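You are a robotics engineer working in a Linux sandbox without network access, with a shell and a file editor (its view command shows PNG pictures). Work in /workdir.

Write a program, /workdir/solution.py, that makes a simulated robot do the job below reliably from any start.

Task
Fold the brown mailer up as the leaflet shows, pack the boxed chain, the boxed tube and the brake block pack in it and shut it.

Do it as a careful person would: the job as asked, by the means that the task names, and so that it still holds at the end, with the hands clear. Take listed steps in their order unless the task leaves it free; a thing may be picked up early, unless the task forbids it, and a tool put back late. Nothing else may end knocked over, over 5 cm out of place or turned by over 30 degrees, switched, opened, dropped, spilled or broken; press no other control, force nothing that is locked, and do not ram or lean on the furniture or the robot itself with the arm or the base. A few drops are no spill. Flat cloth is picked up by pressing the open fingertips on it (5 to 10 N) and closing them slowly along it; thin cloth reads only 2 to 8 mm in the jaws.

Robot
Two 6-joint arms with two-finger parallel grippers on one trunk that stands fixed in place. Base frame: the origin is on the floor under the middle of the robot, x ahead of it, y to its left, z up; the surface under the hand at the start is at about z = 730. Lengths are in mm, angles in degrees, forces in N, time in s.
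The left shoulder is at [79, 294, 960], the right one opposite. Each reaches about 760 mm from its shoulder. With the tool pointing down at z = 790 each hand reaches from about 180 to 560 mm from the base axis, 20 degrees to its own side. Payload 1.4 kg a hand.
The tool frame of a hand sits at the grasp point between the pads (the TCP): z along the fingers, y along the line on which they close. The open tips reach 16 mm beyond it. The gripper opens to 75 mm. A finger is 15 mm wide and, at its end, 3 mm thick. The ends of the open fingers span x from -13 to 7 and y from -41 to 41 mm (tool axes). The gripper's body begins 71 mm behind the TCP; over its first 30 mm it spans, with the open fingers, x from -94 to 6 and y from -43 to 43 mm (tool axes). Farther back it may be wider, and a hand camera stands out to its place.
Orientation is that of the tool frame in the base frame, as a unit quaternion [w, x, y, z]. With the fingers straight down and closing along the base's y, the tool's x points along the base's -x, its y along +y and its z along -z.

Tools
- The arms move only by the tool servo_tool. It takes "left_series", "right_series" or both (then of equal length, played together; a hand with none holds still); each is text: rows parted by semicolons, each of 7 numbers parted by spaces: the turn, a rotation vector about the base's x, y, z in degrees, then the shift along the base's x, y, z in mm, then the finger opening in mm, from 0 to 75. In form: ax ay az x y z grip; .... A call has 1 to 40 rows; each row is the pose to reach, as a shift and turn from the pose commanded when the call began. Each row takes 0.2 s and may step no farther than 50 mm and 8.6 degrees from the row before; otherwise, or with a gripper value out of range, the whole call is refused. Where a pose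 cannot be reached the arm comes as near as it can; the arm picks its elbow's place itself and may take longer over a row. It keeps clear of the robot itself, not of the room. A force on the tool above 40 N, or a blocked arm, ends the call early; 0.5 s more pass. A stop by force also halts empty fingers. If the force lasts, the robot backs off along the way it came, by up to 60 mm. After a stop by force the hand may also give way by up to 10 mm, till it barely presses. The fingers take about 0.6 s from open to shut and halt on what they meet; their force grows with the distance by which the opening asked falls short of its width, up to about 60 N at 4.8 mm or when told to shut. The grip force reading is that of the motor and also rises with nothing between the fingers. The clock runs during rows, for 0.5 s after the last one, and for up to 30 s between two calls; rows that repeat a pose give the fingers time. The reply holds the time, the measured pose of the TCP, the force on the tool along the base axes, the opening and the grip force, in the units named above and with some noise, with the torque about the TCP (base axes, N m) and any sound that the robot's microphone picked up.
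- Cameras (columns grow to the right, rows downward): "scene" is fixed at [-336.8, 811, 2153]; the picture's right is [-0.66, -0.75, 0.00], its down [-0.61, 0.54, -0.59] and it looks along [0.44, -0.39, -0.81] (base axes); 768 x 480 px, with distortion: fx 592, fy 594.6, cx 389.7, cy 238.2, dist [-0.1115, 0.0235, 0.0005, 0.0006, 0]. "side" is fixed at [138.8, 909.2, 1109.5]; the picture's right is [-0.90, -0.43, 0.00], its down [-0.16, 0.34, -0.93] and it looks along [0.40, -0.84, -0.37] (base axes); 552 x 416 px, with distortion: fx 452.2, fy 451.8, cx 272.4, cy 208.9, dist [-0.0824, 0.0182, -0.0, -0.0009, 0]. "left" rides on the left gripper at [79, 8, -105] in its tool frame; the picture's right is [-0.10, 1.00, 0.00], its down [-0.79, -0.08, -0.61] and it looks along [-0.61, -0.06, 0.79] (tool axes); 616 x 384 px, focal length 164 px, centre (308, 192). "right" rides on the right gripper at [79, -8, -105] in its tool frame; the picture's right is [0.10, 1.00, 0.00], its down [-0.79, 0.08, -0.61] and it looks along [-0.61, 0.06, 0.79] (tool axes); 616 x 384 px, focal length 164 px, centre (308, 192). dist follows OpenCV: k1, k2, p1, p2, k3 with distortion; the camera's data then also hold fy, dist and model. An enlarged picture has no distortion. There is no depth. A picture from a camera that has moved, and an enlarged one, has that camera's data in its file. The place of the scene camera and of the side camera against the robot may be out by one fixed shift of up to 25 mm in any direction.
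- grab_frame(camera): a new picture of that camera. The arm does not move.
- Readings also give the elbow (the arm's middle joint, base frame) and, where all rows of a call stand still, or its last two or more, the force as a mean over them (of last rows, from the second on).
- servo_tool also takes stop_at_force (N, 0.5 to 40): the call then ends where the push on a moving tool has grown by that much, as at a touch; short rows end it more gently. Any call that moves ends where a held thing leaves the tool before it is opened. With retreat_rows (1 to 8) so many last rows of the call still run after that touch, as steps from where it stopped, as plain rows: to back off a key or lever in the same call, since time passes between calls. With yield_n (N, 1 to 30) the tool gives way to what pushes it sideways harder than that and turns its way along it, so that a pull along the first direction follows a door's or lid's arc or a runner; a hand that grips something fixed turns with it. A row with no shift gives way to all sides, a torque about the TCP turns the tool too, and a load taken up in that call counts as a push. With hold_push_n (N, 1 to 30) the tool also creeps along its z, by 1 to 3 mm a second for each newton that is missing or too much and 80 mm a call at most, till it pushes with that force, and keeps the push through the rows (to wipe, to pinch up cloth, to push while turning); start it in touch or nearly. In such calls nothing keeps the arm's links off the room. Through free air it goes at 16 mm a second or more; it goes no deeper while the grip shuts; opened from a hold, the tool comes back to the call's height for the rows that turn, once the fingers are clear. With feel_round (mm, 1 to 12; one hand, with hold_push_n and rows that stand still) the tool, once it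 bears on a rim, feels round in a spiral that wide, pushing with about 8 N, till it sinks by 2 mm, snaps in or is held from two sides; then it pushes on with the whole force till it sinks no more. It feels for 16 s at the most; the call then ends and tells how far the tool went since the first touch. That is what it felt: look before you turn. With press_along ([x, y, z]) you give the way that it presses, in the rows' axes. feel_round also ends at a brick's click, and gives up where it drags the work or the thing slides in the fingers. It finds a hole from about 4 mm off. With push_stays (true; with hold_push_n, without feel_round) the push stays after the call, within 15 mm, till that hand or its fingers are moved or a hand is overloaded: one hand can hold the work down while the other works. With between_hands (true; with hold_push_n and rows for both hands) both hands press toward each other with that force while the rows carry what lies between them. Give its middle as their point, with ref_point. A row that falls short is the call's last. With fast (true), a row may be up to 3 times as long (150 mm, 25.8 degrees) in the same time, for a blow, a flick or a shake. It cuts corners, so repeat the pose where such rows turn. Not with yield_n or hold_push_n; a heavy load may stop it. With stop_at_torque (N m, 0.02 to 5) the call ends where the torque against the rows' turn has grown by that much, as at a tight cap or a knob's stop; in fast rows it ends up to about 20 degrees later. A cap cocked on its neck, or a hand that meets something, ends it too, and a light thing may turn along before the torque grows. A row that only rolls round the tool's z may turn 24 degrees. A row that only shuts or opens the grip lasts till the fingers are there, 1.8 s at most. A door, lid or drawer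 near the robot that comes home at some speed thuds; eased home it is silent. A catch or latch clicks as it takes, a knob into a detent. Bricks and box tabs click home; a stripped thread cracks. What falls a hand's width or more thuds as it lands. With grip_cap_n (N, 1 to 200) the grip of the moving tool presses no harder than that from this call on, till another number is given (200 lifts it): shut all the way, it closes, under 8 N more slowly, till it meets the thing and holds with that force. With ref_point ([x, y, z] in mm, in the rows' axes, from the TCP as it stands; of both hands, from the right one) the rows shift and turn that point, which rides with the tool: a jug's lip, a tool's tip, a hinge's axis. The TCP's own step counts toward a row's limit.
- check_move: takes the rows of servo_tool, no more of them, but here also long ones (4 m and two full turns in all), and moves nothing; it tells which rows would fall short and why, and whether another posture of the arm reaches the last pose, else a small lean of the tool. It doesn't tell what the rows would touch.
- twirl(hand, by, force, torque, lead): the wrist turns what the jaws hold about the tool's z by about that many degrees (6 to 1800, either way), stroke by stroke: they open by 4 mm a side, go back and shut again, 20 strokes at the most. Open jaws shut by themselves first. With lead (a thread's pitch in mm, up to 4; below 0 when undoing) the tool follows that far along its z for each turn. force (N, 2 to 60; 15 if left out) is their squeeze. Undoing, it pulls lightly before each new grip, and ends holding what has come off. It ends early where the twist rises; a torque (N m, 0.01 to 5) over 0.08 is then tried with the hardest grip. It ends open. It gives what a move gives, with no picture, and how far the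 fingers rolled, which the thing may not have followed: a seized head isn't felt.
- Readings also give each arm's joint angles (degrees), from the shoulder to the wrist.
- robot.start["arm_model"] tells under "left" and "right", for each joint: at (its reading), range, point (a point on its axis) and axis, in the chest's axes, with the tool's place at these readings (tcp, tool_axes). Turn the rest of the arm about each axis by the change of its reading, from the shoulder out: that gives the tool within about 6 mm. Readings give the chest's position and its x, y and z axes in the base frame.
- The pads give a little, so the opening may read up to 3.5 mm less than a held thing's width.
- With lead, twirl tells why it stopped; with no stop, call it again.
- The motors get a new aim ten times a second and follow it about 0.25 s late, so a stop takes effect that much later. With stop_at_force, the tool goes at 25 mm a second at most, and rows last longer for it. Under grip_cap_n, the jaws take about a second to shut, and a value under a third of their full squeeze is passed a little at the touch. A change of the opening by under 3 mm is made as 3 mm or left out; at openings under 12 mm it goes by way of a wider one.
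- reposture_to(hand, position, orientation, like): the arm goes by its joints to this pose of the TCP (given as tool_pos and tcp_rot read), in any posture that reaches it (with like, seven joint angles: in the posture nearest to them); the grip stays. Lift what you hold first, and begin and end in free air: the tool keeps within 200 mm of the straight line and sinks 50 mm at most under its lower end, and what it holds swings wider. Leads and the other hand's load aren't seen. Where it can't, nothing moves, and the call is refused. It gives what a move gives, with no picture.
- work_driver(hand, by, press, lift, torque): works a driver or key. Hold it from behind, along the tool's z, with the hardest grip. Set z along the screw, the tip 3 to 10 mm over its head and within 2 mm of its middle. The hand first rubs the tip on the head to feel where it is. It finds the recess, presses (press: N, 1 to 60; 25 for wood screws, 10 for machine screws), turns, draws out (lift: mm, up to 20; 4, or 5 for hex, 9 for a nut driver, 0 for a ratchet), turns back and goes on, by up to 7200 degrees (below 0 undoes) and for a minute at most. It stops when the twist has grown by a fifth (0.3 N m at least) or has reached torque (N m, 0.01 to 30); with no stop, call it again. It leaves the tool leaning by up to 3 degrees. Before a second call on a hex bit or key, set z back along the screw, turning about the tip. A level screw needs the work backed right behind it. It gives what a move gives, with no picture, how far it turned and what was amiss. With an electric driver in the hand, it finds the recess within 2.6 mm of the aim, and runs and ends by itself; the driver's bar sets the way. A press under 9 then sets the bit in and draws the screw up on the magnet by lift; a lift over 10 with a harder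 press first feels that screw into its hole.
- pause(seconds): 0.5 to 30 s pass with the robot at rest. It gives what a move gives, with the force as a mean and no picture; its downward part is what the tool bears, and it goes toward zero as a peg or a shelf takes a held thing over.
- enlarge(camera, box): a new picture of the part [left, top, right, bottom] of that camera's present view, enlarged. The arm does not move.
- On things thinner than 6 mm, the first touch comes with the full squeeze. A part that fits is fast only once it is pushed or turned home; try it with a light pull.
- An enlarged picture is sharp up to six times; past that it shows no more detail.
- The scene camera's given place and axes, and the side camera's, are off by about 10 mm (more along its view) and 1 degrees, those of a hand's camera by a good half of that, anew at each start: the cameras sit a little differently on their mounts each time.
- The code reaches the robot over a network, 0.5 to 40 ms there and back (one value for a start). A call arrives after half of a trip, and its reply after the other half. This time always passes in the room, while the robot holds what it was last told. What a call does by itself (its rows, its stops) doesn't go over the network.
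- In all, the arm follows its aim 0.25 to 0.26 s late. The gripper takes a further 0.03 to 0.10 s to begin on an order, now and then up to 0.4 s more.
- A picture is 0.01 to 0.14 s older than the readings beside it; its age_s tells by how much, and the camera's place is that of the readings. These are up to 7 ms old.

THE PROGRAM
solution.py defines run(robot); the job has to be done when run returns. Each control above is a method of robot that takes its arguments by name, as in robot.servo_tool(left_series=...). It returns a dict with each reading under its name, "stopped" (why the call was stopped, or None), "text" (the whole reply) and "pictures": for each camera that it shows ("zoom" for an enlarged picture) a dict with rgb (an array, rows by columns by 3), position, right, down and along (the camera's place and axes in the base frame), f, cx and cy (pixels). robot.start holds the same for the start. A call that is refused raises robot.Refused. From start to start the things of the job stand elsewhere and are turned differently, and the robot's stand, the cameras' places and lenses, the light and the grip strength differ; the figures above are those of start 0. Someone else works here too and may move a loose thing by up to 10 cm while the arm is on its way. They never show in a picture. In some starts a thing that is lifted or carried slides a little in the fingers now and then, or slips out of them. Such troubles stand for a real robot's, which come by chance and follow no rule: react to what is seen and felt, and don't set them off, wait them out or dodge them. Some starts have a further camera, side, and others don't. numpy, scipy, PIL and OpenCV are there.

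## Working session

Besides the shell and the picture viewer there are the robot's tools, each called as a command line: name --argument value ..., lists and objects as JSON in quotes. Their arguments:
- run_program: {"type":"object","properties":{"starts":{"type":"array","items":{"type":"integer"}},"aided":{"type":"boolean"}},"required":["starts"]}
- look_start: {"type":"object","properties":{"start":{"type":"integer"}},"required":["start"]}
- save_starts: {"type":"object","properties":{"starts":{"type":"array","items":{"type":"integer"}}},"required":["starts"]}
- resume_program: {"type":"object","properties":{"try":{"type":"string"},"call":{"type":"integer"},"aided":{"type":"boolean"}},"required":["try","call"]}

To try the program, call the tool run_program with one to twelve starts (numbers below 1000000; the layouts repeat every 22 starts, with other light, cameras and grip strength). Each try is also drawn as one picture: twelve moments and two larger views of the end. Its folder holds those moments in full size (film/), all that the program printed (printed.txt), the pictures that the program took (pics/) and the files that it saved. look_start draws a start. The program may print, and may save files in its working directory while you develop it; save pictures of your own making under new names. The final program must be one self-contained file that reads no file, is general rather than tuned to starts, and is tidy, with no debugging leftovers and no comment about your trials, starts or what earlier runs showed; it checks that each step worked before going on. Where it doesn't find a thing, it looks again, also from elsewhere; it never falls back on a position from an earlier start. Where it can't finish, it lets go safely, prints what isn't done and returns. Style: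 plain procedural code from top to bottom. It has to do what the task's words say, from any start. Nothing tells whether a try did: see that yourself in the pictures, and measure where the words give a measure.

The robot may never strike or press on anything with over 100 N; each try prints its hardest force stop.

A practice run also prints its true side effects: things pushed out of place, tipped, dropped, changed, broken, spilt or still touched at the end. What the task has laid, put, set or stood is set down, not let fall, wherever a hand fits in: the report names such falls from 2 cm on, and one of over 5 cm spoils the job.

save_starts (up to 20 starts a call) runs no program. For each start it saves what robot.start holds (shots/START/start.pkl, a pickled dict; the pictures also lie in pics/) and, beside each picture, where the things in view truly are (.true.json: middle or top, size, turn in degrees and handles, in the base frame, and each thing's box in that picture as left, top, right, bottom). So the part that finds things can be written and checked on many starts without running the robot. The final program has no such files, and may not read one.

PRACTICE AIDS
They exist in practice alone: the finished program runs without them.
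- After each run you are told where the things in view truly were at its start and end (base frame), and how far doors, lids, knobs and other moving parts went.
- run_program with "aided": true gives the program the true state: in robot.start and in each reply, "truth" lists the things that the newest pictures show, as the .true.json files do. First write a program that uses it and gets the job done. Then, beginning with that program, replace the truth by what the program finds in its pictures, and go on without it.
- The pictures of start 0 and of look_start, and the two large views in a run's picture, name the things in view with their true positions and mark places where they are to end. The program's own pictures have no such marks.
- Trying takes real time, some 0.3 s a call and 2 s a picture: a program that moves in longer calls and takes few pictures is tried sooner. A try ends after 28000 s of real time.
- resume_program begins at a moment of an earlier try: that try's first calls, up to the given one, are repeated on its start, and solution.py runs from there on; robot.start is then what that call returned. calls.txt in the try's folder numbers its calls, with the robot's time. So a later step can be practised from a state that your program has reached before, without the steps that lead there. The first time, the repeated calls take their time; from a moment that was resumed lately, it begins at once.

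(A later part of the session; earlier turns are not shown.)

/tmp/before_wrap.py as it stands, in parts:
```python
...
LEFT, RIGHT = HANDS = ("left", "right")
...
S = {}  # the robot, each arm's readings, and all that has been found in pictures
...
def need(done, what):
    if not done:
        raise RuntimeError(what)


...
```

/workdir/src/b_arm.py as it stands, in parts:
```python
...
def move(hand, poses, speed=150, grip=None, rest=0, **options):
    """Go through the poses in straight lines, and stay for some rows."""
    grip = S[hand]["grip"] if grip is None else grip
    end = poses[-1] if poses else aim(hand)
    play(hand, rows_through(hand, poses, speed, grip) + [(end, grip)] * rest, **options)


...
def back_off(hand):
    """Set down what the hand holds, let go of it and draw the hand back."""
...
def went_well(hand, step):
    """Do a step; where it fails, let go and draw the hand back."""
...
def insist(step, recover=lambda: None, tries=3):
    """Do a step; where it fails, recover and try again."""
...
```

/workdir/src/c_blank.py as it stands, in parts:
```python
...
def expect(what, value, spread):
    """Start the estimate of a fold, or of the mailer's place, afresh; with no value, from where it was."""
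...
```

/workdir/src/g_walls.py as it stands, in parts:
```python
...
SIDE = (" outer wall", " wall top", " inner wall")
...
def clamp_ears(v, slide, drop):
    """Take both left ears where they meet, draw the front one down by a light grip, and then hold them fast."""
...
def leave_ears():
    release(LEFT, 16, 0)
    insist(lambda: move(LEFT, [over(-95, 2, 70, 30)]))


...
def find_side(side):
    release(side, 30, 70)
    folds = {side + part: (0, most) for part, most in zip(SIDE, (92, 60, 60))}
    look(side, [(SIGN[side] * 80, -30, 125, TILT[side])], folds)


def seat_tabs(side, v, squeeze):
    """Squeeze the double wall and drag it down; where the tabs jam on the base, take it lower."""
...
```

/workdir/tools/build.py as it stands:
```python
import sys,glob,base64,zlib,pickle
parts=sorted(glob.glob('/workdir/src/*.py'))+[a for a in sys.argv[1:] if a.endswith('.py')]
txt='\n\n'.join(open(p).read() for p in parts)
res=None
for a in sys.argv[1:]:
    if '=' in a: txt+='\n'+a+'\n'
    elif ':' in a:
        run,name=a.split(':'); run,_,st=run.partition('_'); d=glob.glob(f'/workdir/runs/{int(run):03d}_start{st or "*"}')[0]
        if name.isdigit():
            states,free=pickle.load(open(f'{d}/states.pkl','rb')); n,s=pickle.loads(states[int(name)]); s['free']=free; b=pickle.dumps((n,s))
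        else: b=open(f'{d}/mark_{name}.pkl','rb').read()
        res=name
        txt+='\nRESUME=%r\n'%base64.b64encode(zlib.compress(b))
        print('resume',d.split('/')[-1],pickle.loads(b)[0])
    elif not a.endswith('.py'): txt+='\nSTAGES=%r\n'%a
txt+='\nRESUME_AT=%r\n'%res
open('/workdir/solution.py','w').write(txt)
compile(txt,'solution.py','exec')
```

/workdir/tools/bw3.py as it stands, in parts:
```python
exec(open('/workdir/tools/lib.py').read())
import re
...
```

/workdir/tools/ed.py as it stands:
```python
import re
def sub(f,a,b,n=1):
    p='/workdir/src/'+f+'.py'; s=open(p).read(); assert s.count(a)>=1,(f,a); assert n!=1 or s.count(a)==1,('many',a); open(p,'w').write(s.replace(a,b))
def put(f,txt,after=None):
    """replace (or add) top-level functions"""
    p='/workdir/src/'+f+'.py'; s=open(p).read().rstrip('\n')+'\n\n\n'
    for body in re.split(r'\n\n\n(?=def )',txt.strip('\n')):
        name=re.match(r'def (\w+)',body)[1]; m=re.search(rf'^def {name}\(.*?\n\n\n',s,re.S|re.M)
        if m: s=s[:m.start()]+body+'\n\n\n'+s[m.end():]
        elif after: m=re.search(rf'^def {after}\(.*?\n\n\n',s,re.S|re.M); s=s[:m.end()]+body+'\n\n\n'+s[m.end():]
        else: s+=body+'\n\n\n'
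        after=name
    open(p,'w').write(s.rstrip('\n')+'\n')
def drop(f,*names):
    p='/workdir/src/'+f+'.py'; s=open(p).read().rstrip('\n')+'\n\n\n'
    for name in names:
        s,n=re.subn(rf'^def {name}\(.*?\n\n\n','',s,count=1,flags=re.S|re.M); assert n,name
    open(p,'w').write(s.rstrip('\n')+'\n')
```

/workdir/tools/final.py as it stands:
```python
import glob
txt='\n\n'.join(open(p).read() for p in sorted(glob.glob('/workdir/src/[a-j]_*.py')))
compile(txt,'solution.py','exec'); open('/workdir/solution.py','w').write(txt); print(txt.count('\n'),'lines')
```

resume_program --try "128_start169" --call 287 --aided true

```text
start 169: the program ran to its end; ended at 693 s after 37 calls; force stops 0; side effects: none; picture: runs/131_start169/film.png
truly, at the start (base frame, mm): brown mailer middle [417.0, 172.0, 731.0], turned -120.0 degrees; boxed chain middle [375.0, -252.0, 749.0], turned -27.0 degrees; brown mailer inside top [420.0, 170.0, 733.0], turned -120.0 degrees; boxed tube middle [414.0, -180.0, 755.0], turned -30.0 degrees; brake block pack middle [338.0, -319.0, 748.0], turned -28.0 degrees; brown mailer right front ear middle [280.0, 112.0, 731.0], turned to -0.0 degrees (shut 90.0, open 0.0); brown mailer right wall top middle [335.0, 31.0, 731.0], turned to 0.0 degrees (shut 90.0, open 0.0); brown mailer right inner wall middle [318.0, 3.0, 731.0], turned to 0.0 degrees (shut 90.0, open 0.0); brown mailer right outer wall middle [352.0, 61.0, 731.0], turned to -0.0 degrees (shut 90.0, open 0.0); brown mailer front wall middle [339.0, 217.0, 731.0], turned to 0.0 degrees (shut 90.0, open 0.0); brown mailer right back ear middle [432.0, 23.0, 731.0], turned to 0.0 degrees (shut 90.0, open 0.0); bicycle spares board middle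 [376.0, -250.0, 734.0], turned -28.0 degrees; brown mailer back wall middle [494.0, 128.0, 731.0], turned to -0.0 degrees (shut 90.0, open 0.0); brown mailer right lid wing middle [516.0, -12.0, 731.0], turned to 0.0 degrees (shut 90.0, open 0.0); brown mailer left front ear middle [401.0, 321.0, 731.0], turned to -0.0 degrees (shut 90.0, open 0.0); brown mailer left outer wall middle [481.0, 284.0, 731.0], turned to -0.0 degrees (shut 90.0, open 0.0)
truly, at the end (base frame, mm): brown mailer middle [420.0, 146.0, 731.0], turned -58.0 degrees; boxed chain middle [375.0, -252.0, 749.0], turned -27.0 degrees; brown mailer inside top [423.0, 148.0, 733.0], turned -58.0 degrees; boxed tube middle [414.0, -180.0, 755.0], turned -30.0 degrees; brake block pack middle [338.0, -319.0, 748.0], turned -28.0 degrees; brown mailer tuck flap middle [474.0, 179.0, 934.0], turned to 0.0 degrees (shut 90.0, open 0.0); brown mailer lid middle [472.0, 178.0, 850.0], turned to -0.3 degrees (shut 90.0, open 0.0); brown mailer front wall middle [369.0, 114.0, 762.0], turned to 88.9 degrees (shut 90.0, open 0.0); brown mailer left wall top middle [370.0, 227.0, 793.0], turned to 80.3 degrees (shut 90.0, open 0.0); brown mailer left lid wing middle [414.0, 271.0, 851.0], turned to 1.2 degrees (shut 90.0, open 0.0); brown mailer right wall top middle [470.0, 65.0, 793.0], turned to 80.6 degrees (shut 90.0, open 0.0); brown mailer right lid wing middle [530.0, 85.0, 851.0], turned to 1.2 degrees (shut 90.0, open 0.0); brown mailer left front ear middle [341.0, 209.0, 761.0], turned to 89.5 degrees (shut 90.0, open 0.0); brown mailer left inner wall middle [372.0, 223.0, 764.0], turned to 98.9 degrees (shut 90.0, open 0.0); brown mailer right front ear middle [442.0, 47.0, 761.0], turned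 to 89.5 degrees (shut 90.0, open 0.0); brown mailer right inner wall middle [468.0, 68.0, 764.0], turned to 98.6 degrees (shut 90.0, open 0.0)
truly, parts that move: brown mailer right front ear turns from 90 (shut) to 0 (open) degrees: -0 at the start, -0 to 90 on the way, 89.5 at the end; brown mailer right wall top turns from 90 (shut) to 0 (open) degrees: 0 at the start, 0 to 98.2 on the way, 80.6 at the end; brown mailer right inner wall turns from 90 (shut) to 0 (open) degrees: 0 at the start, 0 to 108.2 on the way, 98.6 at the end; brown mailer right outer wall turns from 90 (shut) to 0 (open) degrees: -0 at the start, -0 to 90.4 on the way, 89.6 at the end; brown mailer front wall turns from 90 (shut) to 0 (open) degrees: 0 at the start, 0 to 88.9 on the way, 88.9 at the end; brown mailer right back ear turns from 90 (shut) to 0 (open) degrees: 0 at the start, 0 to 92.9 on the way, 89.5 at the end; brown mailer back wall turns from 90 (shut) to 0 (open) degrees: -0 at the start, -0 to 88.9 on the way, 88.9 at the end; brown mailer right lid wing turns from 90 (shut) to 0 (open) degrees: 0 at the start, 0 to 1.2 on the way, 1.2 at the end
```

```bash
cd /workdir && cut -c1-150 runs/131_start169/trace.txt
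```

```text
[288 627s] roll_side>wrap_side r @226,-23,53 z0,18 F1,0,3 w0.0 g39 M419,145,-59 BW=87 FW=88 LBE=92 LFE=91 LOW=30 RBE=88 RFE=88 ROW=30
[289 631s] roll_side>wrap_side r @110,-19,99 z0,29 F0,4,3 w52.9 g0 LFE=92 RBE=90 RFE=90 RIW=12 ROW=90 RWT=18
[290 636s] roll_side>wrap_side r @77,-19,37 z0,29 F3,-7,6 w46.5 g1 LFE=91 RIW=29 ROW=89 RWT=98
[291 641s] roll_side>wrap_side r @93,-17,16 z0,29 F2,-4,8 w12.5 g4 M419,146,-59 LFE=92 RIW=106 ROW=90 RWT=70
[292 642s] roll_side>wrap_side r @96,-16,16 z0,29 F-1,-2,9 w8.7 g30 RIW=108 RWT=72
[293 644s] join_walls>roll_side r @95,-21,12 z0,28 F1,0,2 w25.7 g0 RIW=103 RWT=76
[294 645s] seat_tabs>place r @96,-8,35 z0,28 F-1,-1,0 w25.7 g0
[295 646s] seat_tabs>place r @94,-11,34 z0,28 F-2,3,-3 w25.7 g0
[296 648s] roll_side>seat_tabs r @94,-12,34 z0,27 F2,-8,0 w9.1 g18 LFE=91 RIW=104
[297 650s] NOTE heard click, click
[297 650s] roll_side>seat_tabs r @96,-11,26 z0,28 F4,-13,22 w9.4 g20 M419,146,-58 LFE=92 RIW=100 RWT=80
[298 651s] roll_side>seat_tabs r @96,-12,14 z0,27 F0,2,1 w26.4 g0 RIW=99
[299 652s] hold_right_side>place r @95,4,11 z0,27 F3,-12,2 w26.4 g0
[300 653s] hold_right_side>place r @96,2,10 z0,26 F2,-10,1 w26.4 g0
[301 654s] join_walls>hold_right_side r @96,2,9 z0,26 F3,-11,3 w8.7 g37 RIW=100
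[302 656s] join_walls>hold_right_side r @95,0,7 z0,25 F0,5,13 w8.7 g37
[303 656s] leave_ears>release l @-91,0,10 z1,45 F4,2,0 w2.0 g52
[304 657s] leave_ears>release l @-90,0,10 z1,45 F2,3,-1 w15.9 g0 LBE=90 LFE=89 LOW=29 RWT=81
[305 658s] leave_ears>release l @-90,0,10 z1,45 F1,3,1 w16.0 g0
[306 659s] join_walls>leave_ears l @-90,4,69 z0,32 F1,0,-2 w16.0 g0
[307 661s] join_walls>glance l @-81,-30,123 z0,22 F-3,-1,-2 w40.0 g0 BW=85
[308 661s] fit glance l ok 95/117:0.32 err7,-13,-2 FW=88 BW=86 LID=-3 LFE=89 LBE=93 LOW=30 LIW=2 RFE=90 RBE=90 ROW=91 RWT=82 RIW=99 RLW=3
[309 663s] roll_side>wrap_side l @-228,-24,45 z0,12 F-2,-1,2 w0.0 g40
[310 667s] roll_side>wrap_side l @-116,-24,96 z-1,22 F-5,-3,1 w52.4 g0 LFE=90 LIW=9 LOW=90 LWT=12
[311 672s] roll_side>wrap_side l @-76,-21,35 z1,23 F-3,-3,5 w46.7 g0 LIW=29 LWT=99
[312 677s] STOPPED wrap_side>keep stopped in row 21 (left hand): the held thing left the tool; the commanded pose is now the measured one
[312 677s] roll_side>wrap_side l @-93,-21,11 z0,23 F-1,-2,-1 w11.8 g0 M420,146,-58 FW=87 LIW=101 LWT=79
[313 678s] roll_side>wrap_side r @94,-1,10 z1,26 F-2,7,4 w8.6 g37 LIW=100
[314 679s] NOTE heard click, click
[314 679s] roll_side>wrap_side l @-94,-21,12 z0,23 F5,2,0 w8.7 g32 FW=88 LWT=80
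[315 679s] join_walls>roll_side l @-93,-22,12 z0,23 F-4,-1,2 w25.7 g0 LIW=99
[316 680s] join_walls>release l @-94,-23,11 z0,23 F0,1,-2 w25.7 g0
[317 681s] join_walls>release l @-94,-23,11 z0,23 F-3,1,-1 w29.6 g0
[318 682s] join_walls>release l @-92,-52,85 z0,23 F-1,1,-2 w29.6 g0 FW=89
[319 683s] join_walls>release r @94,-1,9 z1,26 F1,-4,4 w8.7 g36 BW=89
[320 685s] join_walls>release r @95,-3,8 z1,26 F-2,4,1 w29.6 g0 RIW=99
[321 686s] join_walls>release r @93,-36,78 z0,26 F-1,7,-1 w29.6 g0
[322 690s] park>travel r @413,-395,196 z0,-1 F4,4,1 w29.6 g0
[323 693s] look>travel l @-2,-46,186 z0,6 F-4,-3,-1 w0.0 g40
[324 693s] fit look l ok 89/114:0.29 err8,-13,-2 BW=89 LBE=90 LOW=91 LWT=81 LIW=98
[324 693s] MARK join_walls real 224 M420,146,-58 FW=89 LFE=90 LIW=99 LWT=80 RFE=90 RIW=99 RWT=81
[324 693s] real time 224
```

```bash
cd /workdir && cat > exp/inj4.py <<'E'
def inj_wrap(side, inner=wrap_side):
    if side == LEFT: inner(side)
wrap_side = inj_wrap
E
python3 tools/build.py join_walls exp/inj4.py 128_169:303
```

```text
resume 128_start169 303
```

resume_program --try "128_start169" --call 303 --aided true

```text
start 169: the program ran to its end; ended at 717 s after 39 calls; force stops 0; side effects: spares mailer left front ear is still touched; spares mailer front is still touched; picture: runs/132_start169/film.png
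truly, at the start (base frame, mm): brown mailer middle [417.0, 172.0, 731.0], turned -120.0 degrees; boxed chain middle [375.0, -252.0, 749.0], turned -27.0 degrees; brown mailer inside top [420.0, 170.0, 733.0], turned -120.0 degrees; boxed tube middle [414.0, -180.0, 755.0], turned -30.0 degrees; brake block pack middle [338.0, -319.0, 748.0], turned -28.0 degrees; brown mailer right front ear middle [280.0, 112.0, 731.0], turned to -0.0 degrees (shut 90.0, open 0.0); brown mailer right wall top middle [335.0, 31.0, 731.0], turned to 0.0 degrees (shut 90.0, open 0.0); brown mailer right inner wall middle [318.0, 3.0, 731.0], turned to 0.0 degrees (shut 90.0, open 0.0); brown mailer right outer wall middle [352.0, 61.0, 731.0], turned to -0.0 degrees (shut 90.0, open 0.0); brown mailer front wall middle [339.0, 217.0, 731.0], turned to 0.0 degrees (shut 90.0, open 0.0); brown mailer right back ear middle [432.0, 23.0, 731.0], turned to 0.0 degrees (shut 90.0, open 0.0); bicycle spares board middle [376.0, -250.0, 734.0], turned -28.0 degrees; brown mailer back wall middle [494.0, 128.0, 731.0], turned to -0.0 degrees (shut 90.0, open 0.0); brown mailer right lid wing middle [516.0, -12.0, 731.0], turned to 0.0 degrees (shut 90.0, open 0.0); brown mailer left front ear middle [401.0, 321.0, 731.0], turned to -0.0 degrees (shut 90.0, open 0.0); brown mailer left outer wall middle [481.0, 284.0, 731.0], turned to -0.0 degrees (shut 90.0, open 0.0)
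truly, at the end (base frame, mm): brown mailer middle [424.0, 151.0, 732.0], turned -58.0 degrees; boxed chain middle [375.0, -252.0, 749.0], turned -27.0 degrees; boxed tube middle [414.0, -180.0, 755.0], turned -30.0 degrees; brake block pack middle [338.0, -319.0, 748.0], turned -28.0 degrees; brown mailer right front ear middle [444.0, 51.0, 764.0], turned to 89.8 degrees (shut 90.0, open 0.0); brown mailer left front ear middle [342.0, 211.0, 764.0], turned to 89.1 degrees (shut 90.0, open 0.0); brown mailer right outer wall middle [477.0, 67.0, 762.0], turned to 89.7 degrees (shut 90.0, open 0.0); brown mailer right inner wall middle [473.0, 73.0, 764.0], turned to 101.4 degrees (shut 90.0, open 0.0); brown mailer left outer wall middle [357.0, 256.0, 747.0], turned to 30.3 degrees (shut 90.0, open 0.0); brown mailer right wall top middle [475.0, 70.0, 793.0], turned to 77.8 degrees (shut 90.0, open 0.0); brown mailer left back ear middle [404.0, 249.0, 764.0], turned to 92.3 degrees (shut 90.0, open 0.0); brown mailer left wall top middle [341.0, 281.0, 764.0], turned to 0.8 degrees (shut 90.0, open 0.0); brown mailer right back ear middle [505.0, 90.0, 764.0], turned to 89.9 degrees (shut 90.0, open 0.0); brown mailer left inner wall middle [326.0, 304.0, 782.0], turned to 0.9 degrees (shut 90.0, open 0.0); brown mailer front wall middle [371.0, 117.0, 762.0], turned to 83.2 degrees (shut 90.0, open 0.0); brown mailer back wall middle [477.0, 184.0, 762.0], turned to 83.1 degrees (shut 90.0, open 0.0)
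truly, parts that move: brown mailer right front ear turns from 90 (shut) to 0 (open) degrees: -0 at the start, -0 to 90 on the way, 89.8 at the end; brown mailer right wall top turns from 90 (shut) to 0 (open) degrees: 0 at the start, 0 to 99.4 on the way, 77.8 at the end; brown mailer right inner wall turns from 90 (shut) to 0 (open) degrees: 0 at the start, 0 to 112.8 on the way, 101.4 at the end; brown mailer right outer wall turns from 90 (shut) to 0 (open) degrees: -0 at the start, -0 to 90.4 on the way, 89.7 at the end; brown mailer front wall turns from 90 (shut) to 0 (open) degrees: 0 at the start, 0 to 87.8 on the way, 83.2 at the end; brown mailer right back ear turns from 90 (shut) to 0 (open) degrees: 0 at the start, 0 to 90.2 on the way, 89.9 at the end; brown mailer back wall turns from 90 (shut) to 0 (open) degrees: -0 at the start, -0 to 86.8 on the way, 83.1 at the end; brown mailer right lid wing turns from 90 (shut) to 0 (open) degrees: 0 at the start, 0 to 1.2 on the way, 1.2 at the end
```

```bash
cd /workdir && cut -c1-130 runs/132_start169/trace.txt | grep -v ">place" | head -50
```

```text
[304 660s] join_walls>roll_side r @95,-11,16 z0,28 F0,1,2 w25.7 g0 M420,146,-59 FW=88 LBE=92 LFE=91 LOW=30 RBE=90 RFE=90 RIW=100 R
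[307 665s] roll_side>seat_tabs r @97,-11,36 z0,28 F1,-1,0 w9.4 g12 M419,146,-59 RBE=90 RIW=111 ROW=90 RWT=68
[308 667s] roll_side>seat_tabs r @96,-9,24 z0,28 F1,-5,17 w9.4 g12 M420,146,-59 RIW=110 RWT=70
[309 669s] roll_side>seat_tabs r @96,-11,16 z0,28 F1,-4,3 w26.3 g0 RBE=89 RIW=102 ROW=89 RWT=68
[312 673s] roll_side>seat_tabs r @97,-11,36 z0,28 F0,1,-1 w9.5 g9 M419,145,-59 RBE=90 RIW=111 ROW=90 RWT=67
[313 675s] roll_side>seat_tabs r @96,-9,30 z0,28 F3,-14,27 w8.7 g30 M420,147,-58 FW=87 LFE=92 RIW=112 RWT=68
[314 676s] roll_side>seat_tabs r @95,-11,16 z0,28 F0,-3,3 w25.7 g1 FW=88 RIW=101
[317 681s] roll_side>seat_tabs r @98,-23,35 z0,28 F1,-3,0 w9.0 g20 RBE=90 RIW=113 ROW=90 RWT=67
[318 683s] roll_side>seat_tabs r @96,-23,28 z0,28 F2,-10,25 w9.1 g20 M420,146,-59 RIW=110 RWT=70
[319 684s] roll_side>seat_tabs r @96,-23,16 z0,28 F-1,0,2 w26.0 g0 RIW=109
[320 685s] roll_side>release l @-91,0,10 z1,45 F-1,0,6 w2.0 g52 FW=87
[321 686s] roll_side>release l @-91,0,10 z1,45 F-1,0,3 w12.0 g0 M418,148,-59 FW=83 LFE=90
[322 686s] roll_side>release l @-91,0,10 z1,45 F-1,-1,2 w12.0 g0
[325 691s] roll_side>seat_tabs r @96,3,36 z0,28 F-1,1,2 w9.0 g14 M418,147,-59 LFE=89 RIW=110
[326 692s] roll_side>seat_tabs r @94,7,28 z0,29 F1,-5,20 w9.4 g16 M421,149,-59 RIW=108 RWT=72
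[327 695s] roll_side>seat_tabs r @96,2,16 z0,28 F1,-4,3 w26.0 g0 LFE=90 RIW=107
[330 698s] roll_side>seat_tabs r @94,-12,36 z0,28 F2,-3,1 w8.8 g24 M422,148,-59 LFE=89 RIW=108
[331 701s] roll_side>seat_tabs r @96,-10,29 z0,28 F1,-7,25 w9.1 g25 M423,150,-58 RIW=104 RWT=76
[332 703s] roll_side>seat_tabs r @95,-12,15 z0,27 F2,-4,2 w26.0 g0 M423,151,-58 LFE=90 RWT=75
[335 708s] roll_side>seat_tabs r @96,-12,37 z0,28 F1,-7,0 w9.4 g11 M424,150,-58,t1 LFE=89 RIW=105 RWT=76
[336 710s] roll_side>seat_tabs r @95,-10,23 z0,28 F0,-2,13 w9.6 g10 M424,151,-58 RIW=104 RWT=77
[337 710s] roll_side>seat_tabs r @96,-11,16 z0,28 F1,-5,2 w26.5 g0 M424,150,-58 RIW=103 RWT=76
[340 714s] roll_side>seat_tabs r @94,-17,35 z0,28 F0,5,0 w9.1 g20 RIW=104 RWT=77
[341 716s] roll_side>seat_tabs r @96,-17,28 z0,28 F4,-13,24 w9.4 g20 M424,151,-58 RIW=102 RWT=78
[342 717s] roll_side>seat_tabs r @95,-17,17 z0,28 F0,1,4 w26.3 g0 RIW=101
[342 717s] FAIL globals()[name](); mark(name) | roll_side(RIGHT) | need(S["clicks"] > clicks, f"the {side} tabs do not click in") 
[342 717s] real time 188
```

```bash
cd /workdir && cat > /tmp/e.py <<'E'
import sys; sys.path.insert(0,'/workdir/tools')
from ed import *
f='g_walls'
put(f,'''
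def clamp_anew():
    """Draw both left ears down again: one that has crept out of the fingers holds the right side up by its twin."""
    leave_ears()
    for wall in ("front wall", "back wall"):
        expect(wall, 83, 3)
    for part, angle in zip(SIDE, (90, 70, 100)):
        expect(RIGHT + part, angle, 4)
    insist(lambda: clamp_ears(7, 1, 9), lambda: back_off(LEFT))


def roll_side(side):
    """Wrap a side over the ears and work its tabs into their slots."""
    clicks = S["clicks"]
    insist(lambda: wrap_side(side), lambda: find_side(side))
    insist(lambda: move(side, [], grip=26, rest=1))
    for i, (v, squeeze) in enumerate(2 * [(-10, 10), (-10, 14), (-22, 18), (2, 14), (-10, 20), (-10, 8), (-16, 20)]):
        if S["clicks"] >= clicks + (2 if i < 7 else 1):
            break
        if side == RIGHT and i in (4, 9) and S["clicks"] == clicks:
            clamp_anew()
        went_well(side, lambda: seat_tabs(side, v, squeeze))
    need(S["clicks"] > clicks, f"the {side} tabs do not click in")
    for part, angle in zip(SIDE, (90, 81, 98)):
        expect(side + part, angle, 1)
    for part in (" front ear", " back ear"):
        expect(side + part, 90, 0)
''','seat_tabs')
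E
python3 /tmp/e.py; python3 tools/build.py join_walls exp/inj4.py 128_169:303
```

```text
resume 128_start169 303
```

resume_program --try "128_start169" --call 303 --aided true

```text
start 169: the program ran to its end; ended at 761 s after 64 calls; force stops 0; side effects: none; picture: runs/133_start169/film.png
truly, at the start (base frame, mm): brown mailer middle [417.0, 172.0, 731.0], turned -120.0 degrees; boxed chain middle [375.0, -252.0, 749.0], turned -27.0 degrees; brown mailer inside top [420.0, 170.0, 733.0], turned -120.0 degrees; boxed tube middle [414.0, -180.0, 755.0], turned -30.0 degrees; brake block pack middle [338.0, -319.0, 748.0], turned -28.0 degrees; brown mailer right front ear middle [280.0, 112.0, 731.0], turned to -0.0 degrees (shut 90.0, open 0.0); brown mailer right wall top middle [335.0, 31.0, 731.0], turned to 0.0 degrees (shut 90.0, open 0.0); brown mailer right inner wall middle [318.0, 3.0, 731.0], turned to 0.0 degrees (shut 90.0, open 0.0); brown mailer right outer wall middle [352.0, 61.0, 731.0], turned to -0.0 degrees (shut 90.0, open 0.0); brown mailer front wall middle [339.0, 217.0, 731.0], turned to 0.0 degrees (shut 90.0, open 0.0); brown mailer right back ear middle [432.0, 23.0, 731.0], turned to 0.0 degrees (shut 90.0, open 0.0); bicycle spares board middle [376.0, -250.0, 734.0], turned -28.0 degrees; brown mailer back wall middle [494.0, 128.0, 731.0], turned to -0.0 degrees (shut 90.0, open 0.0); brown mailer right lid wing middle [516.0, -12.0, 731.0], turned to 0.0 degrees (shut 90.0, open 0.0); brown mailer left front ear middle [401.0, 321.0, 731.0], turned to -0.0 degrees (shut 90.0, open 0.0); brown mailer left outer wall middle [481.0, 284.0, 731.0], turned to -0.0 degrees (shut 90.0, open 0.0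)
truly, at the end (base frame, mm): brown mailer middle [425.0, 141.0, 731.0], turned -57.0 degrees; boxed chain middle [375.0, -252.0, 749.0], turned -27.0 degrees; brown mailer inside top [429.0, 143.0, 733.0], turned -57.0 degrees; boxed tube middle [414.0, -180.0, 755.0], turned -30.0 degrees; brake block pack middle [338.0, -319.0, 748.0], turned -28.0 degrees; brown mailer tuck flap middle [478.0, 175.0, 934.0], turned to 0.0 degrees (shut 90.0, open 0.0); brown mailer lid middle [477.0, 174.0, 850.0], turned to -0.1 degrees (shut 90.0, open 0.0); brown mailer left lid wing middle [417.0, 266.0, 851.0], turned to 1.2 degrees (shut 90.0, open 0.0); brown mailer right lid wing middle [536.0, 82.0, 851.0], turned to 1.1 degrees (shut 90.0, open 0.0); brown mailer front wall middle [375.0, 109.0, 762.0], turned to 89.0 degrees (shut 90.0, open 0.0); brown mailer left wall top middle [374.0, 221.0, 793.0], turned to 81.1 degrees (shut 90.0, open 0.0); brown mailer right wall top middle [477.0, 61.0, 793.0], turned to 80.4 degrees (shut 90.0, open 0.0); brown mailer left front ear middle [346.0, 203.0, 761.0], turned to 89.5 degrees (shut 90.0, open 0.0); brown mailer left inner wall middle [376.0, 218.0, 764.0], turned to 98.2 degrees (shut 90.0, open 0.0); brown mailer right inner wall middle [475.0, 64.0, 764.0], turned to 98.9 degrees (shut 90.0, open 0.0); brown mailer back wall middle [475.0, 174.0, 762.0], turned to 89.1 degrees (shut 90.0, open 0.0)
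truly, parts that move: brown mailer right front ear turns from 90 (shut) to 0 (open) degrees: -0 at the start, -0 to 89.9 on the way, 89.5 at the end; brown mailer right wall top turns from 90 (shut) to 0 (open) degrees: 0 at the start, 0 to 80.5 on the way, 80.4 at the end; brown mailer right inner wall turns from 90 (shut) to 0 (open) degrees: 0 at the start, 0 to 115 on the way, 98.9 at the end; brown mailer right outer wall turns from 90 (shut) to 0 (open) degrees: -0 at the start, -0 to 90.3 on the way, 89.6 at the end; brown mailer front wall turns from 90 (shut) to 0 (open) degrees: 0 at the start, 0 to 89 on the way, 89 at the end; brown mailer right back ear turns from 90 (shut) to 0 (open) degrees: 0 at the start, 0 to 90.3 on the way, 89.5 at the end; brown mailer back wall turns from 90 (shut) to 0 (open) degrees: -0 at the start, -0 to 89.1 on the way, 89.1 at the end; brown mailer right lid wing turns from 90 (shut) to 0 (open) degrees: 0 at the start, 0 to 1.2 on the way, 1.1 at the end
```

```bash
cd /workdir && cut -c1-130 runs/133_start169/trace.txt | grep -v "seat_tabs>place" | sed -n 12,50p
```

```text
[323 692s] roll_side>seat_tabs r @95,7,31 z0,29 F3,-10,24 w8.7 g26 M421,148,-57 LFE=92 RIW=115 RWT=65
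[324 694s] roll_side>seat_tabs r @95,3,17 z0,28 F1,-3,3 w25.7 g1 M421,147,-57 RIW=102 RWT=67
[325 696s] leave_ears>release l @-92,1,10 z1,45 F0,-1,7 w2.0 g52 FW=87 RBE=89 ROW=89
[326 696s] leave_ears>release l @-89,2,10 z1,45 F2,1,1 w15.9 g0 M422,146,-57 FW=82 LFE=89 LOW=27 RFE=89 RIW=100
[327 697s] leave_ears>release l @-89,2,10 z1,45 F2,2,1 w15.9 g0
[328 698s] clamp_anew>leave_ears l @-92,5,68 z0,31 F0,0,-4 w16.0 g0 M423,142,-57 LFE=86 RIW=96
[329 700s] clamp_ears>glance l @-95,-17,99 z0,24 F2,1,-2 w27.9 g0
[330 700s] fit glance l ok 76/97:0.29 err9,-12,-2 FW=82 BW=81 LID=-2 LFE=89 LBE=93 LOW=28 LIW=3 RFE=89 RBE=93 ROW=91 RWT=67 RIW=96
[331 702s] clamp_ears>place l @-95,4,16 z0,44 F-3,-1,3 w27.9 g0
[332 703s] clamp_ears>place l @-94,5,16 z0,44 F-3,-2,3 w27.9 g0
[333 706s] clamp_anew>clamp_ears l @-94,7,16 z0,44 F2,1,1 w2.7 g13 M424,142,-57 LFE=92
[334 708s] clamp_anew>clamp_ears l @-97,6,6 z0,44 F1,-4,14 w2.9 g10 FW=88 LBE=90 LFE=90 RIW=95 RWT=68
[335 709s] clamp_anew>clamp_ears l @-95,5,6 z0,44 F-4,-2,16 w2.2 g51 LBE=91 LFE=91
[338 713s] roll_side>seat_tabs r @95,-10,35 z0,28 F1,-5,0 w9.0 g22 RBE=90 RFE=90 RIW=104 ROW=90 RWT=76
[339 715s] NOTE heard click, click
[339 715s] roll_side>seat_tabs r @95,-10,28 z0,28 F3,-9,25 w9.0 g22 M424,143,-57 LBE=90 LFE=90 RIW=100 RWT=80
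[340 717s] roll_side>seat_tabs r @96,-12,16 z0,28 F0,0,3 w26.0 g0 LBE=91 RIW=99
[341 719s] hold_right_side>place r @96,4,10 z0,27 F3,-10,2 w26.0 g0 M425,143,-57
[342 720s] hold_right_side>place r @95,1,8 z0,26 F-1,2,2 w26.0 g0
[343 720s] join_walls>hold_right_side r @94,-2,6 z0,25 F1,-7,1 w8.6 g36 M424,143,-57 LFE=91 RIW=100
[344 722s] join_walls>hold_right_side r @95,-4,3 z0,25 F0,-4,9 w8.6 g36 LFE=90
[345 723s] leave_ears>release l @-94,6,7 z0,44 F0,1,7 w2.2 g52 LFE=91
[346 724s] leave_ears>release l @-90,7,9 z1,45 F2,1,3 w16.1 g0 LFE=89
[347 724s] leave_ears>release l @-89,7,9 z1,45 F-4,-1,4 w16.2 g0
[348 726s] join_walls>leave_ears l @-90,4,68 z0,31 F0,-1,-3 w16.2 g0
[349 727s] join_walls>glance l @-79,-32,123 z0,22 F0,1,-4 w40.2 g0 BW=89
[350 727s] fit glance l ok 72/110:0.17 err13,-12,-2 LOW=24 RBE=90 RWT=82 RIW=99 !BW80/89
[351 730s] inj_wrap>wrap_side l @-233,-23,35 z0,12 F-2,-1,3 w0.0 g38
[352 734s] inj_wrap>wrap_side l @-115,-23,96 z-1,22 F-7,-2,4 w53.0 g0 LFE=90 LIW=12 LOW=90 LWT=15
[353 738s] inj_wrap>wrap_side l @-78,-22,35 z0,22 F-1,0,5 w46.1 g0 LBE=90 LIW=28 LWT=100
[354 742s] STOPPED wrap_side>keep stopped in row 16 (left hand): the held thing left the tool; the commanded pose is now the measu
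[354 742s] NOTE heard click, click
[354 742s] inj_wrap>wrap_side l @-95,-22,14 z-1,23 F1,1,-4 w16.5 g0 M425,141,-57 LIW=99 LWT=80
[355 743s] inj_wrap>wrap_side r @94,-8,6 z0,25 F0,0,3 w8.6 g36
[356 745s] inj_wrap>wrap_side l @-95,-21,12 z0,22 F0,1,3 w13.5 g0
[357 746s] inj_wrap>wrap_side l @-95,-22,12 z-1,22 F-3,-1,2 w8.7 g33 LIW=100 LWT=81
[358 747s] join_walls>roll_side l @-96,-22,12 z-1,22 F1,1,0 w25.7 g0 FW=89 LIW=98
[359 748s] join_walls>release l @-98,-24,11 z-1,22 F2,2,-3 w25.7 g0
[360 749s] join_walls>release l @-98,-24,11 z-1,22 F1,0,-4 w29.6 g0
```

```bash
cd /workdir && python3 tools/final.py && cp solution.py old/final_134.py && wc -l solution.py && awk 'length>120' solution.py | head && python3 -c "import ast;ast.parse(open('solution.py').read())" && grep -n "truth\|open(\|pickle\|np.save\|imwrite" solution.py | head; diff old/final_124.py solution.py
```

```text
2076 lines
2076 solution.py
2033:def expect_lid_open():
1389c1389
< def clamp_ears(v, drop):
---
> def clamp_ears(v, slide, drop):
1397c1397
<     move(LEFT, [pushing(LEFT, over(-94, v + 5, 8, tilt), -8 * UP)], speed=25, rest=3)
---
>     move(LEFT, [pushing(LEFT, over(-94, v + slide, 8, tilt), -8 * UP)], speed=25, rest=3)
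1414c1414,1415
<     wall, v, drop = 86.5, 2.5, np.clip(91 - fold("front wall"), 11, 17)
---
>     more = min(S["ear slips"], 2)  # once the back ear has got away, the fingers reach farther onto it
>     wall, v, slide, drop = 86.5 + more, 1.5 + 2 * more, 8.5 + more, np.clip(91 - fold("front wall"), 11, 17)
1421c1422
<         insist(lambda: clamp_ears(v, drop), lambda: back_off(LEFT))
---
>         insist(lambda: clamp_ears(v, slide, drop), lambda: back_off(LEFT))
1427a1429
>             S["ear slips"] += 1
1432c1434
<         if least < front < 91 and least < back < 90.5 or not tries_left:  # only then does a side fit over the ears
---
>         if least < front < 91.3 and least < back < 90.5 or not tries_left:  # only then does a side fit over the ears
1435c1437,1440
<         v, drop = (v - 1.5, drop) if front < 84 else (v, drop + np.clip(88 - front, -3, 3))
---
>         if front < 84:
>             v, slide = v - 1.5, slide + (more > 0)
>         else:
>             drop += np.clip(88 - front, -3, 3)
1465c1470,1471
<     insist(hold_walls, start_over)
---
>     S["ear slips"] = 0
>     insist(hold_walls, start_over, 5)
1515a1522,1531
> def clamp_anew():
>     """Draw both left ears down again: one that has crept out of the fingers holds the right side up by its twin."""
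>     leave_ears()
>     for wall in ("front wall", "back wall"):
>         expect(wall, 83, 3)
>     for part, angle in zip(SIDE, (90, 70, 100)):
>         expect(RIGHT + part, angle, 4)
>     insist(lambda: clamp_ears(7, 1, 9), lambda: back_off(LEFT))
> 
> 
1521,1523c1537,1542
<     for v, squeeze in ((-10, 10), (-10, 14), (-22, 18), (2, 14), (-10, 20), (-10, 8), (-16, 20)):
<         if S["clicks"] < clicks + 2:
<             went_well(side, lambda: seat_tabs(side, v, squeeze))
---
>     for i, (v, squeeze) in enumerate(2 * [(-10, 10), (-10, 14), (-22, 18), (2, 14), (-10, 20), (-10, 8), (-16, 20)]):
>         if S["clicks"] >= clicks + (2 if i < 7 else 1):
>             break
>         if side == RIGHT and i in (4, 9) and S["clicks"] == clicks:
>             clamp_anew()
>         went_well(side, lambda: seat_tabs(side, v, squeeze))
1633,1634c1652,1654
<     amiss, cost, T, size = min(finds, key=lambda fit: fit[0], default=[1] * 4)
<     if amiss > (0.2 if cost < 5 else 0.13):
---
>     finds = [(amiss + (np.linalg.norm((T - S[name][0])[:2, 3]) / 4000 if name in S else 0), T, size)
>              for amiss, cost, T, size in finds if amiss < (0.2 if cost < 5 else 0.13)]
>     if not finds:
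1635a1656
>     _, T, size = min(finds, key=lambda find: find[0])
1641a1663,1677
> def sighted(name, place):
>     """Look at a place on the table; tells whether a carton shows anywhere in that view."""
>     tilt = np.interp(np.linalg.norm(place - vec(60, -300)), [300, 600], [0, 25])
>     travel(RIGHT, facing(RIGHT, vec(*place, TABLE), 290, tilt), 110, 75, rest=2)
>     return spot_carton(photo(RIGHT), name)
> 
> 
> def confirmed(name, looked_at):
>     """Whether another view shows a carton at the same place; a thing of its colour on the floor seems to shift."""
>     found = S[name][0][:2, 3]
>     places = [found + [0, y if found[1] < -240 else -y] for y in (0, 50, 100)]
>     return any(sighted(name, place) and np.linalg.norm(S[name][0][:2, 3] - found) < 22
>                for place in places if np.linalg.norm(place - looked_at) > 45)
> 
> 
1643,1649c1679,1683
<     """Find a carton: where it was last seen, or else wherever it may lie."""
<     places = [(430, -240), (600, -150), (300, -280), (500, -400), (400, -30), box_frame()[:2, 3]]
<     for x, y in ([S[name][0][:2, 3]] if name in S else []) + places:
<         tilt = np.interp(np.hypot(x - 60, y + 300), [300, 600], [0, 25])
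<         travel(RIGHT, facing(RIGHT, vec(x, y, TABLE), 290, tilt), 110, 75, rest=2)
<         picture = photo(RIGHT)
<         if name in [each for each in CARTONS if (each == name or each not in S) and spot_carton(picture, each)]:
---
>     """Find a carton: where it was last seen, beside the others, or else wherever it may lie."""
>     near = [name] + [each for each in CARTONS if each != name and each in S and not inside(each)]
>     places = [(430, -240), (600, -150), (300, -280), (500, -400), (400, -30), (280, -120), box_frame()[:2, 3]]
>     for place in [S[each][0][:2, 3] for each in near if each in S] + places:
>         if sighted(name, place) and (inside(name) or confirmed(name, place)):
1650a1685
>         S.pop(name, None)
1829,1830c1864
<         if name not in S:
<             look_for(name)
---
>         look_for(name)
```

run_program --starts '[177,178,179,180,181,182,183,184,185,186,187,188]'

```text
start 177: the program ran to its end; ended at 1116 s after 505 calls; force stops 0; side effects: none; picture: runs/134_start177/film.png
truly, at the start (base frame, mm): brown mailer middle [434.0, 298.0, 731.0], turned -98.0 degrees; boxed chain middle [654.0, -149.0, 749.0], turned 57.0 degrees; brown mailer inside top [438.0, 298.0, 733.0], turned -98.0 degrees; boxed tube middle [586.0, -104.0, 755.0], turned 54.0 degrees; brake block pack middle [718.0, -191.0, 748.0], turned 56.0 degrees; brown mailer right front ear middle [330.0, 190.0, 731.0], turned to -0.0 degrees (shut 90.0, open 0.0); brown mailer right wall top middle [412.0, 137.0, 731.0], turned to 0.0 degrees (shut 90.0, open 0.0); brown mailer right inner wall middle [407.0, 104.0, 731.0], turned to 0.0 degrees (shut 90.0, open 0.0); brown mailer right outer wall middle [417.0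, 170.0, 731.0], turned to -0.0 degrees (shut 90.0, open 0.0); brown mailer front wall middle [346.0, 311.0, 731.0], turned to -0.0 degrees (shut 90.0, open 0.0); brown mailer right back ear middle [505.0, 166.0, 731.0], turned to 0.0 degrees (shut 90.0, open 0.0); brown mailer back wall middle [523.0, 286.0, 731.0], turned to -0.0 degrees (shut 90.0, open 0.0); brown mailer left front ear middle [364.0, 430.0, 731.0], turned to -0.0 degrees (shut 90.0, open 0.0); brown mailer right lid wing middle [596.0, 165.0, 731.0], turned to 0.0 degrees (shut 90.0, open 0.0); brown mailer left outer wall middle [452.0, 426.0, 731.0], turned to -0.0 degrees (shut 90.0, open 0.0); brown mailer lid middle [610.0, 274.0, 731.0], turned to -0.0 degrees (shut 90.0, open 0.0)
truly, at the end (base frame, mm): brown mailer middle [432.0, 145.0, 731.0], turned -113.0 degrees; boxed chain middle [432.0, 145.0, 743.0], turned -21.0 degrees; brown mailer inside top [435.0, 143.0, 733.0], turned -113.0 degrees; boxed tube middle [412.0, 96.0, 749.0], turned -25.0 degrees; brake block pack middle [457.0, 196.0, 742.0], turned -22.0 degrees; brown mailer left front ear middle [438.0, 245.0, 761.0], turned to 89.5 degrees (shut 90.0, open 0.0); brown mailer left wall top middle [469.0, 232.0, 793.0], turned to 81.6 degrees (shut 90.0, open 0.0); brown mailer left outer wall middle [470.0, 235.0, 762.0], turned to 89.6 degrees (shut 90.0, open 0.0); brown mailer left lid wing middle [465.0, 223.0, 768.0], turned to 93.0 degrees (shut 90.0, open 0.0); brown mailer left inner wall middle [467.0, 229.0, 763.0], turned to 97.7 degrees (shut 90.0, open 0.0); brown mailer front wall middle [377.0, 168.0, 762.0], turned to 89.2 degrees (shut 90.0, open 0.0); brown mailer tuck flap middle [380.0, 167.0,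 761.0], turned to 88.4 degrees (shut 90.0, open 0.0); brown mailer left back ear middle [498.0, 220.0, 760.0], turned to 89.5 degrees (shut 90.0, open 0.0); brown mailer lid middle [432.0, 144.0, 790.0], turned to 91.1 degrees (shut 90.0, open 0.0); brown mailer back wall middle [485.0, 122.0, 762.0], turned to 91.2 degrees (shut 90.0, open 0.0); brown mailer right front ear middle [364.0, 70.0, 761.0], turned to 89.5 degrees (shut 90.0, open 0.0)
truly, parts that move: brown mailer right front ear turns from 90 (shut) to 0 (open) degrees: -0 at the start, -0 to 150.1 on the way, 89.5 at the end; brown mailer right wall top turns from 90 (shut) to 0 (open) degrees: 0 at the start, 0 to 98.4 on the way, 81.3 at the end; brown mailer right inner wall turns from 90 (shut) to 0 (open) degrees: 0 at the start, 0 to 100.2 on the way, 98 at the end; brown mailer right outer wall turns from 90 (shut) to 0 (open) degrees: -0 at the start, -0 to 90 on the way, 89.6 at the end; brown mailer front wall turns from 90 (shut) to 0 (open) degrees: -0 at the start, -0 to 127.9 on the way, 89.2 at the end; brown mailer right back ear turns from 90 (shut) to 0 (open) degrees: 0 at the start, 0 to 153.6 on the way, 89.5 at the end; brown mailer back wall turns from 90 (shut) to 0 (open) degrees: -0 at the start, -1.3 to 91.3 on the way, 91.2 at the end; brown mailer left front ear turns from 90 (shut) to 0 (open) degrees: -0 at the start, -0.6 to 149.9 on the way, 89.5 at the end

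start 178: the program ran to its end; ended at 1030 s after 463 calls; force stops 0; side effects: none; picture: runs/134_start178/film.png
truly, at the start (base frame, mm): brown mailer middle [410.0, 222.0, 731.0], turned -29.0 degrees; boxed chain middle [522.0, -113.0, 749.0], turned -67.0 degrees; brown mailer inside top [412.0, 226.0, 733.0], turned -29.0 degrees; boxed tube middle [598.0, -81.0, 755.0], turned -70.0 degrees; brake block pack middle [452.0, -142.0, 748.0], turned -67.0 degrees; brown mailer left front ear middle [261.0, 202.0, 731.0], turned to -0.0 degrees (shut 90.0, open 0.0); brown mailer front wall middle [367.0, 144.0, 731.0], turned to 0.0 degrees (shut 90.0, open 0.0); brown mailer left outer wall middle [297.0, 284.0, 731.0], turned to -0.0 degrees (shut 90.0, open 0.0); brown mailer left wall top middle [267.0, 300.0, 731.0], turned to 0.0 degrees (shut 90.0, open 0.0); brown mailer left inner wall middle [238.0, 316.0, 731.0], turned to 0.0 degrees (shut 90.0, open 0.0); brown mailer left back ear middle [346.0, 357.0, 731.0], turned to 0.0 degrees (shut 90.0, open 0.0); brown mailer right front ear middle [474.0, 87.0, 731.0], turned to -0.0 degrees (shut 90.0, open 0.0); brown mailer back wall middle [453.0, 301.0, 731.0], turned to -0.0 degrees (shut 90.0, open 0.0); brown mailer right outer wall middle [523.0, 160.0, 731.0], turned to -0.0 degrees (shut 90.0, open 0.0); brown mailer right wall top middle [553.0, 144.0, 731.0], turned to 0.0 degrees (shut 90.0, open 0.0); brown mailer right back ear middle [559.0, 242.0, 731.0], turned to 0.0 degrees (shut 90.0, open 0.0)
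truly, at the end (base frame, mm): brown mailer middle [432.0, 152.0, 731.0], turned -124.0 degrees; boxed chain middle [431.0, 152.0, 743.0], turned 146.0 degrees; brown mailer inside top [435.0, 150.0, 733.0], turned -124.0 degrees; boxed tube middle [461.0, 200.0, 749.0], turned 145.0 degrees; brake block pack middle [404.0, 104.0, 742.0], turned 147.0 degrees; brown mailer left front ear middle [458.0, 250.0, 761.0], turned to 89.5 degrees (shut 90.0, open 0.0); brown mailer left wall top middle [485.0, 231.0, 793.0], turned to 80.5 degrees (shut 90.0, open 0.0); brown mailer front wall middle [382.0, 186.0, 762.0], turned to 89.2 degrees (shut 90.0, open 0.0); brown mailer tuck flap middle [385.0, 184.0, 761.0], turned to 88.5 degrees (shut 90.0, open 0.0); brown mailer left lid wing middle [480.0, 223.0, 768.0], turned to 92.4 degrees (shut 90.0, open 0.0); brown mailer left outer wall middle [487.0, 234.0, 762.0], turned to 89.6 degrees (shut 90.0, open 0.0); brown mailer left inner wall middle [483.0, 228.0, 764.0], turned to 98.8 degrees (shut 90.0, open 0.0); brown mailer lid middle [432.0, 152.0, 790.0], turned to 91.1 degrees (shut 90.0, open 0.0); brown mailer left back ear middle [512.0, 213.0, 760.0], turned to 89.5 degrees (shut 90.0, open 0.0); brown mailer right front ear middle [351.0, 92.0, 761.0], turned to 89.5 degrees (shut 90.0, open 0.0); brown mailer right wall top middle [378.0, 74.0, 793.0], turned to 81.0 degrees (shut 90.0, open 0.0)
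truly, parts that move: brown mailer left front ear turns from 90 (shut) to 0 (open) degrees: -0 at the start, -0.3 to 149 on the way, 89.5 at the end; brown mailer front wall turns from 90 (shut) to 0 (open) degrees: 0 at the start, 0 to 132.1 on the way, 89.2 at the end; brown mailer left outer wall turns from 90 (shut) to 0 (open) degrees: -0 at the start, -0 to 90.4 on the way, 89.6 at the end; brown mailer left wall top turns from 90 (shut) to 0 (open) degrees: 0 at the start, -0.1 to 98.7 on the way, 80.5 at the end; brown mailer left inner wall turns from 90 (shut) to 0 (open) degrees: 0 at the start, 0 to 111.3 on the way, 98.8 at the end; brown mailer left back ear turns from 90 (shut) to 0 (open) degrees: 0 at the start, 0 to 155.7 on the way, 89.5 at the end; brown mailer right front ear turns from 90 (shut) to 0 (open) degrees: -0 at the start, -0.2 to 149 on the way, 89.5 at the end; brown mailer back wall turns from 90 (shut) to 0 (open) degrees: -0 at the start, -0.1 to 91.3 on the way, 91.2 at the end

start 179: the program ran to its end; ended at 1291 s after 616 calls; force stops 0; side effects: none; picture: runs/134_start179/film.png
truly, at the start (base frame, mm): brown mailer middle [404.0, -5.0, 731.0], turned -103.0 degrees; boxed chain middle [444.0, -348.0, 749.0], turned 108.0 degrees; brown mailer inside top [408.0, -6.0, 733.0], turned -103.0 degrees; boxed tube middle [366.0, -371.0, 755.0], turned 105.0 degrees; brake block pack middle [517.0, -326.0, 748.0], turned 107.0 degrees; bicycle spares board middle [443.0, -348.0, 734.0], turned 107.0 degrees; brown mailer front wall middle [317.0, 15.0, 731.0], turned to 0.0 degrees (shut 90.0, open 0.0); brown mailer right inner wall middle [359.0, -196.0, 731.0], turned to 0.0 degrees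 (shut 90.0, open 0.0); brown mailer right wall top middle [366.0, -164.0, 731.0], turned to 0.0 degrees (shut 90.0, open 0.0); brown mailer left front ear middle [346.0, 133.0, 731.0], turned to -0.0 degrees (shut 90.0, open 0.0); brown mailer right front ear middle [290.0, -103.0, 731.0], turned to -0.0 degrees (shut 90.0, open 0.0); brown mailer right outer wall middle [374.0, -131.0, 731.0], turned to -0.0 degrees (shut 90.0, open 0.0); brown mailer left outer wall middle [434.0, 120.0, 731.0], turned to -0.0 degrees (shut 90.0, open 0.0); brown mailer right back ear middle [462.0, -144.0, 731.0], turned to 0.0 degrees (shut 90.0, open 0.0); brown mailer left wall top middle [441.0, 153.0, 731.0], turned to 0.0 degrees (shut 90.0, open 0.0); brown mailer back wall middle [491.0, -26.0, 731.0], turned to -0.0 degrees (shut 90.0, open 0.0)
truly, at the end (base frame, mm): brown mailer middle [411.0, 161.0, 731.0], turned -117.0 degrees; boxed chain middle [414.0, 164.0, 743.0], turned 152.0 degrees; brown mailer inside top [415.0, 159.0, 733.0], turned -117.0 degrees; boxed tube middle [388.0, 113.0, 749.0], turned 152.0 degrees; brake block pack middle [442.0, 213.0, 742.0], turned 153.0 degrees; bicycle spares board middle [443.0, -348.0, 734.0], turned 107.0 degrees; brown mailer left front ear middle [425.0, 261.0, 761.0], turned to 89.5 degrees (shut 90.0, open 0.0); brown mailer left wall top middle [455.0, 246.0, 793.0], turned to 81.6 degrees (shut 90.0, open 0.0); brown mailer left outer wall middle [456.0, 249.0, 762.0], turned to 89.6 degrees (shut 90.0, open 0.0); brown mailer left lid wing middle [451.0, 238.0, 768.0], turned to 91.1 degrees (shut 90.0, open 0.0); brown mailer left inner wall middle [453.0, 242.0, 763.0], turned to 97.7 degrees (shut 90.0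, open 0.0); brown mailer front wall middle [358.0, 188.0, 762.0], turned to 89.4 degrees (shut 90.0, open 0.0); brown mailer tuck flap middle [361.0, 187.0, 761.0], turned to 88.1 degrees (shut 90.0, open 0.0); brown mailer left back ear middle [483.0, 231.0, 760.0], turned to 89.5 degrees (shut 90.0, open 0.0); brown mailer lid middle [412.0, 161.0, 790.0], turned to 91.5 degrees (shut 90.0, open 0.0); brown mailer back wall middle [463.0, 134.0, 762.0], turned to 90.8 degrees (shut 90.0, open 0.0)
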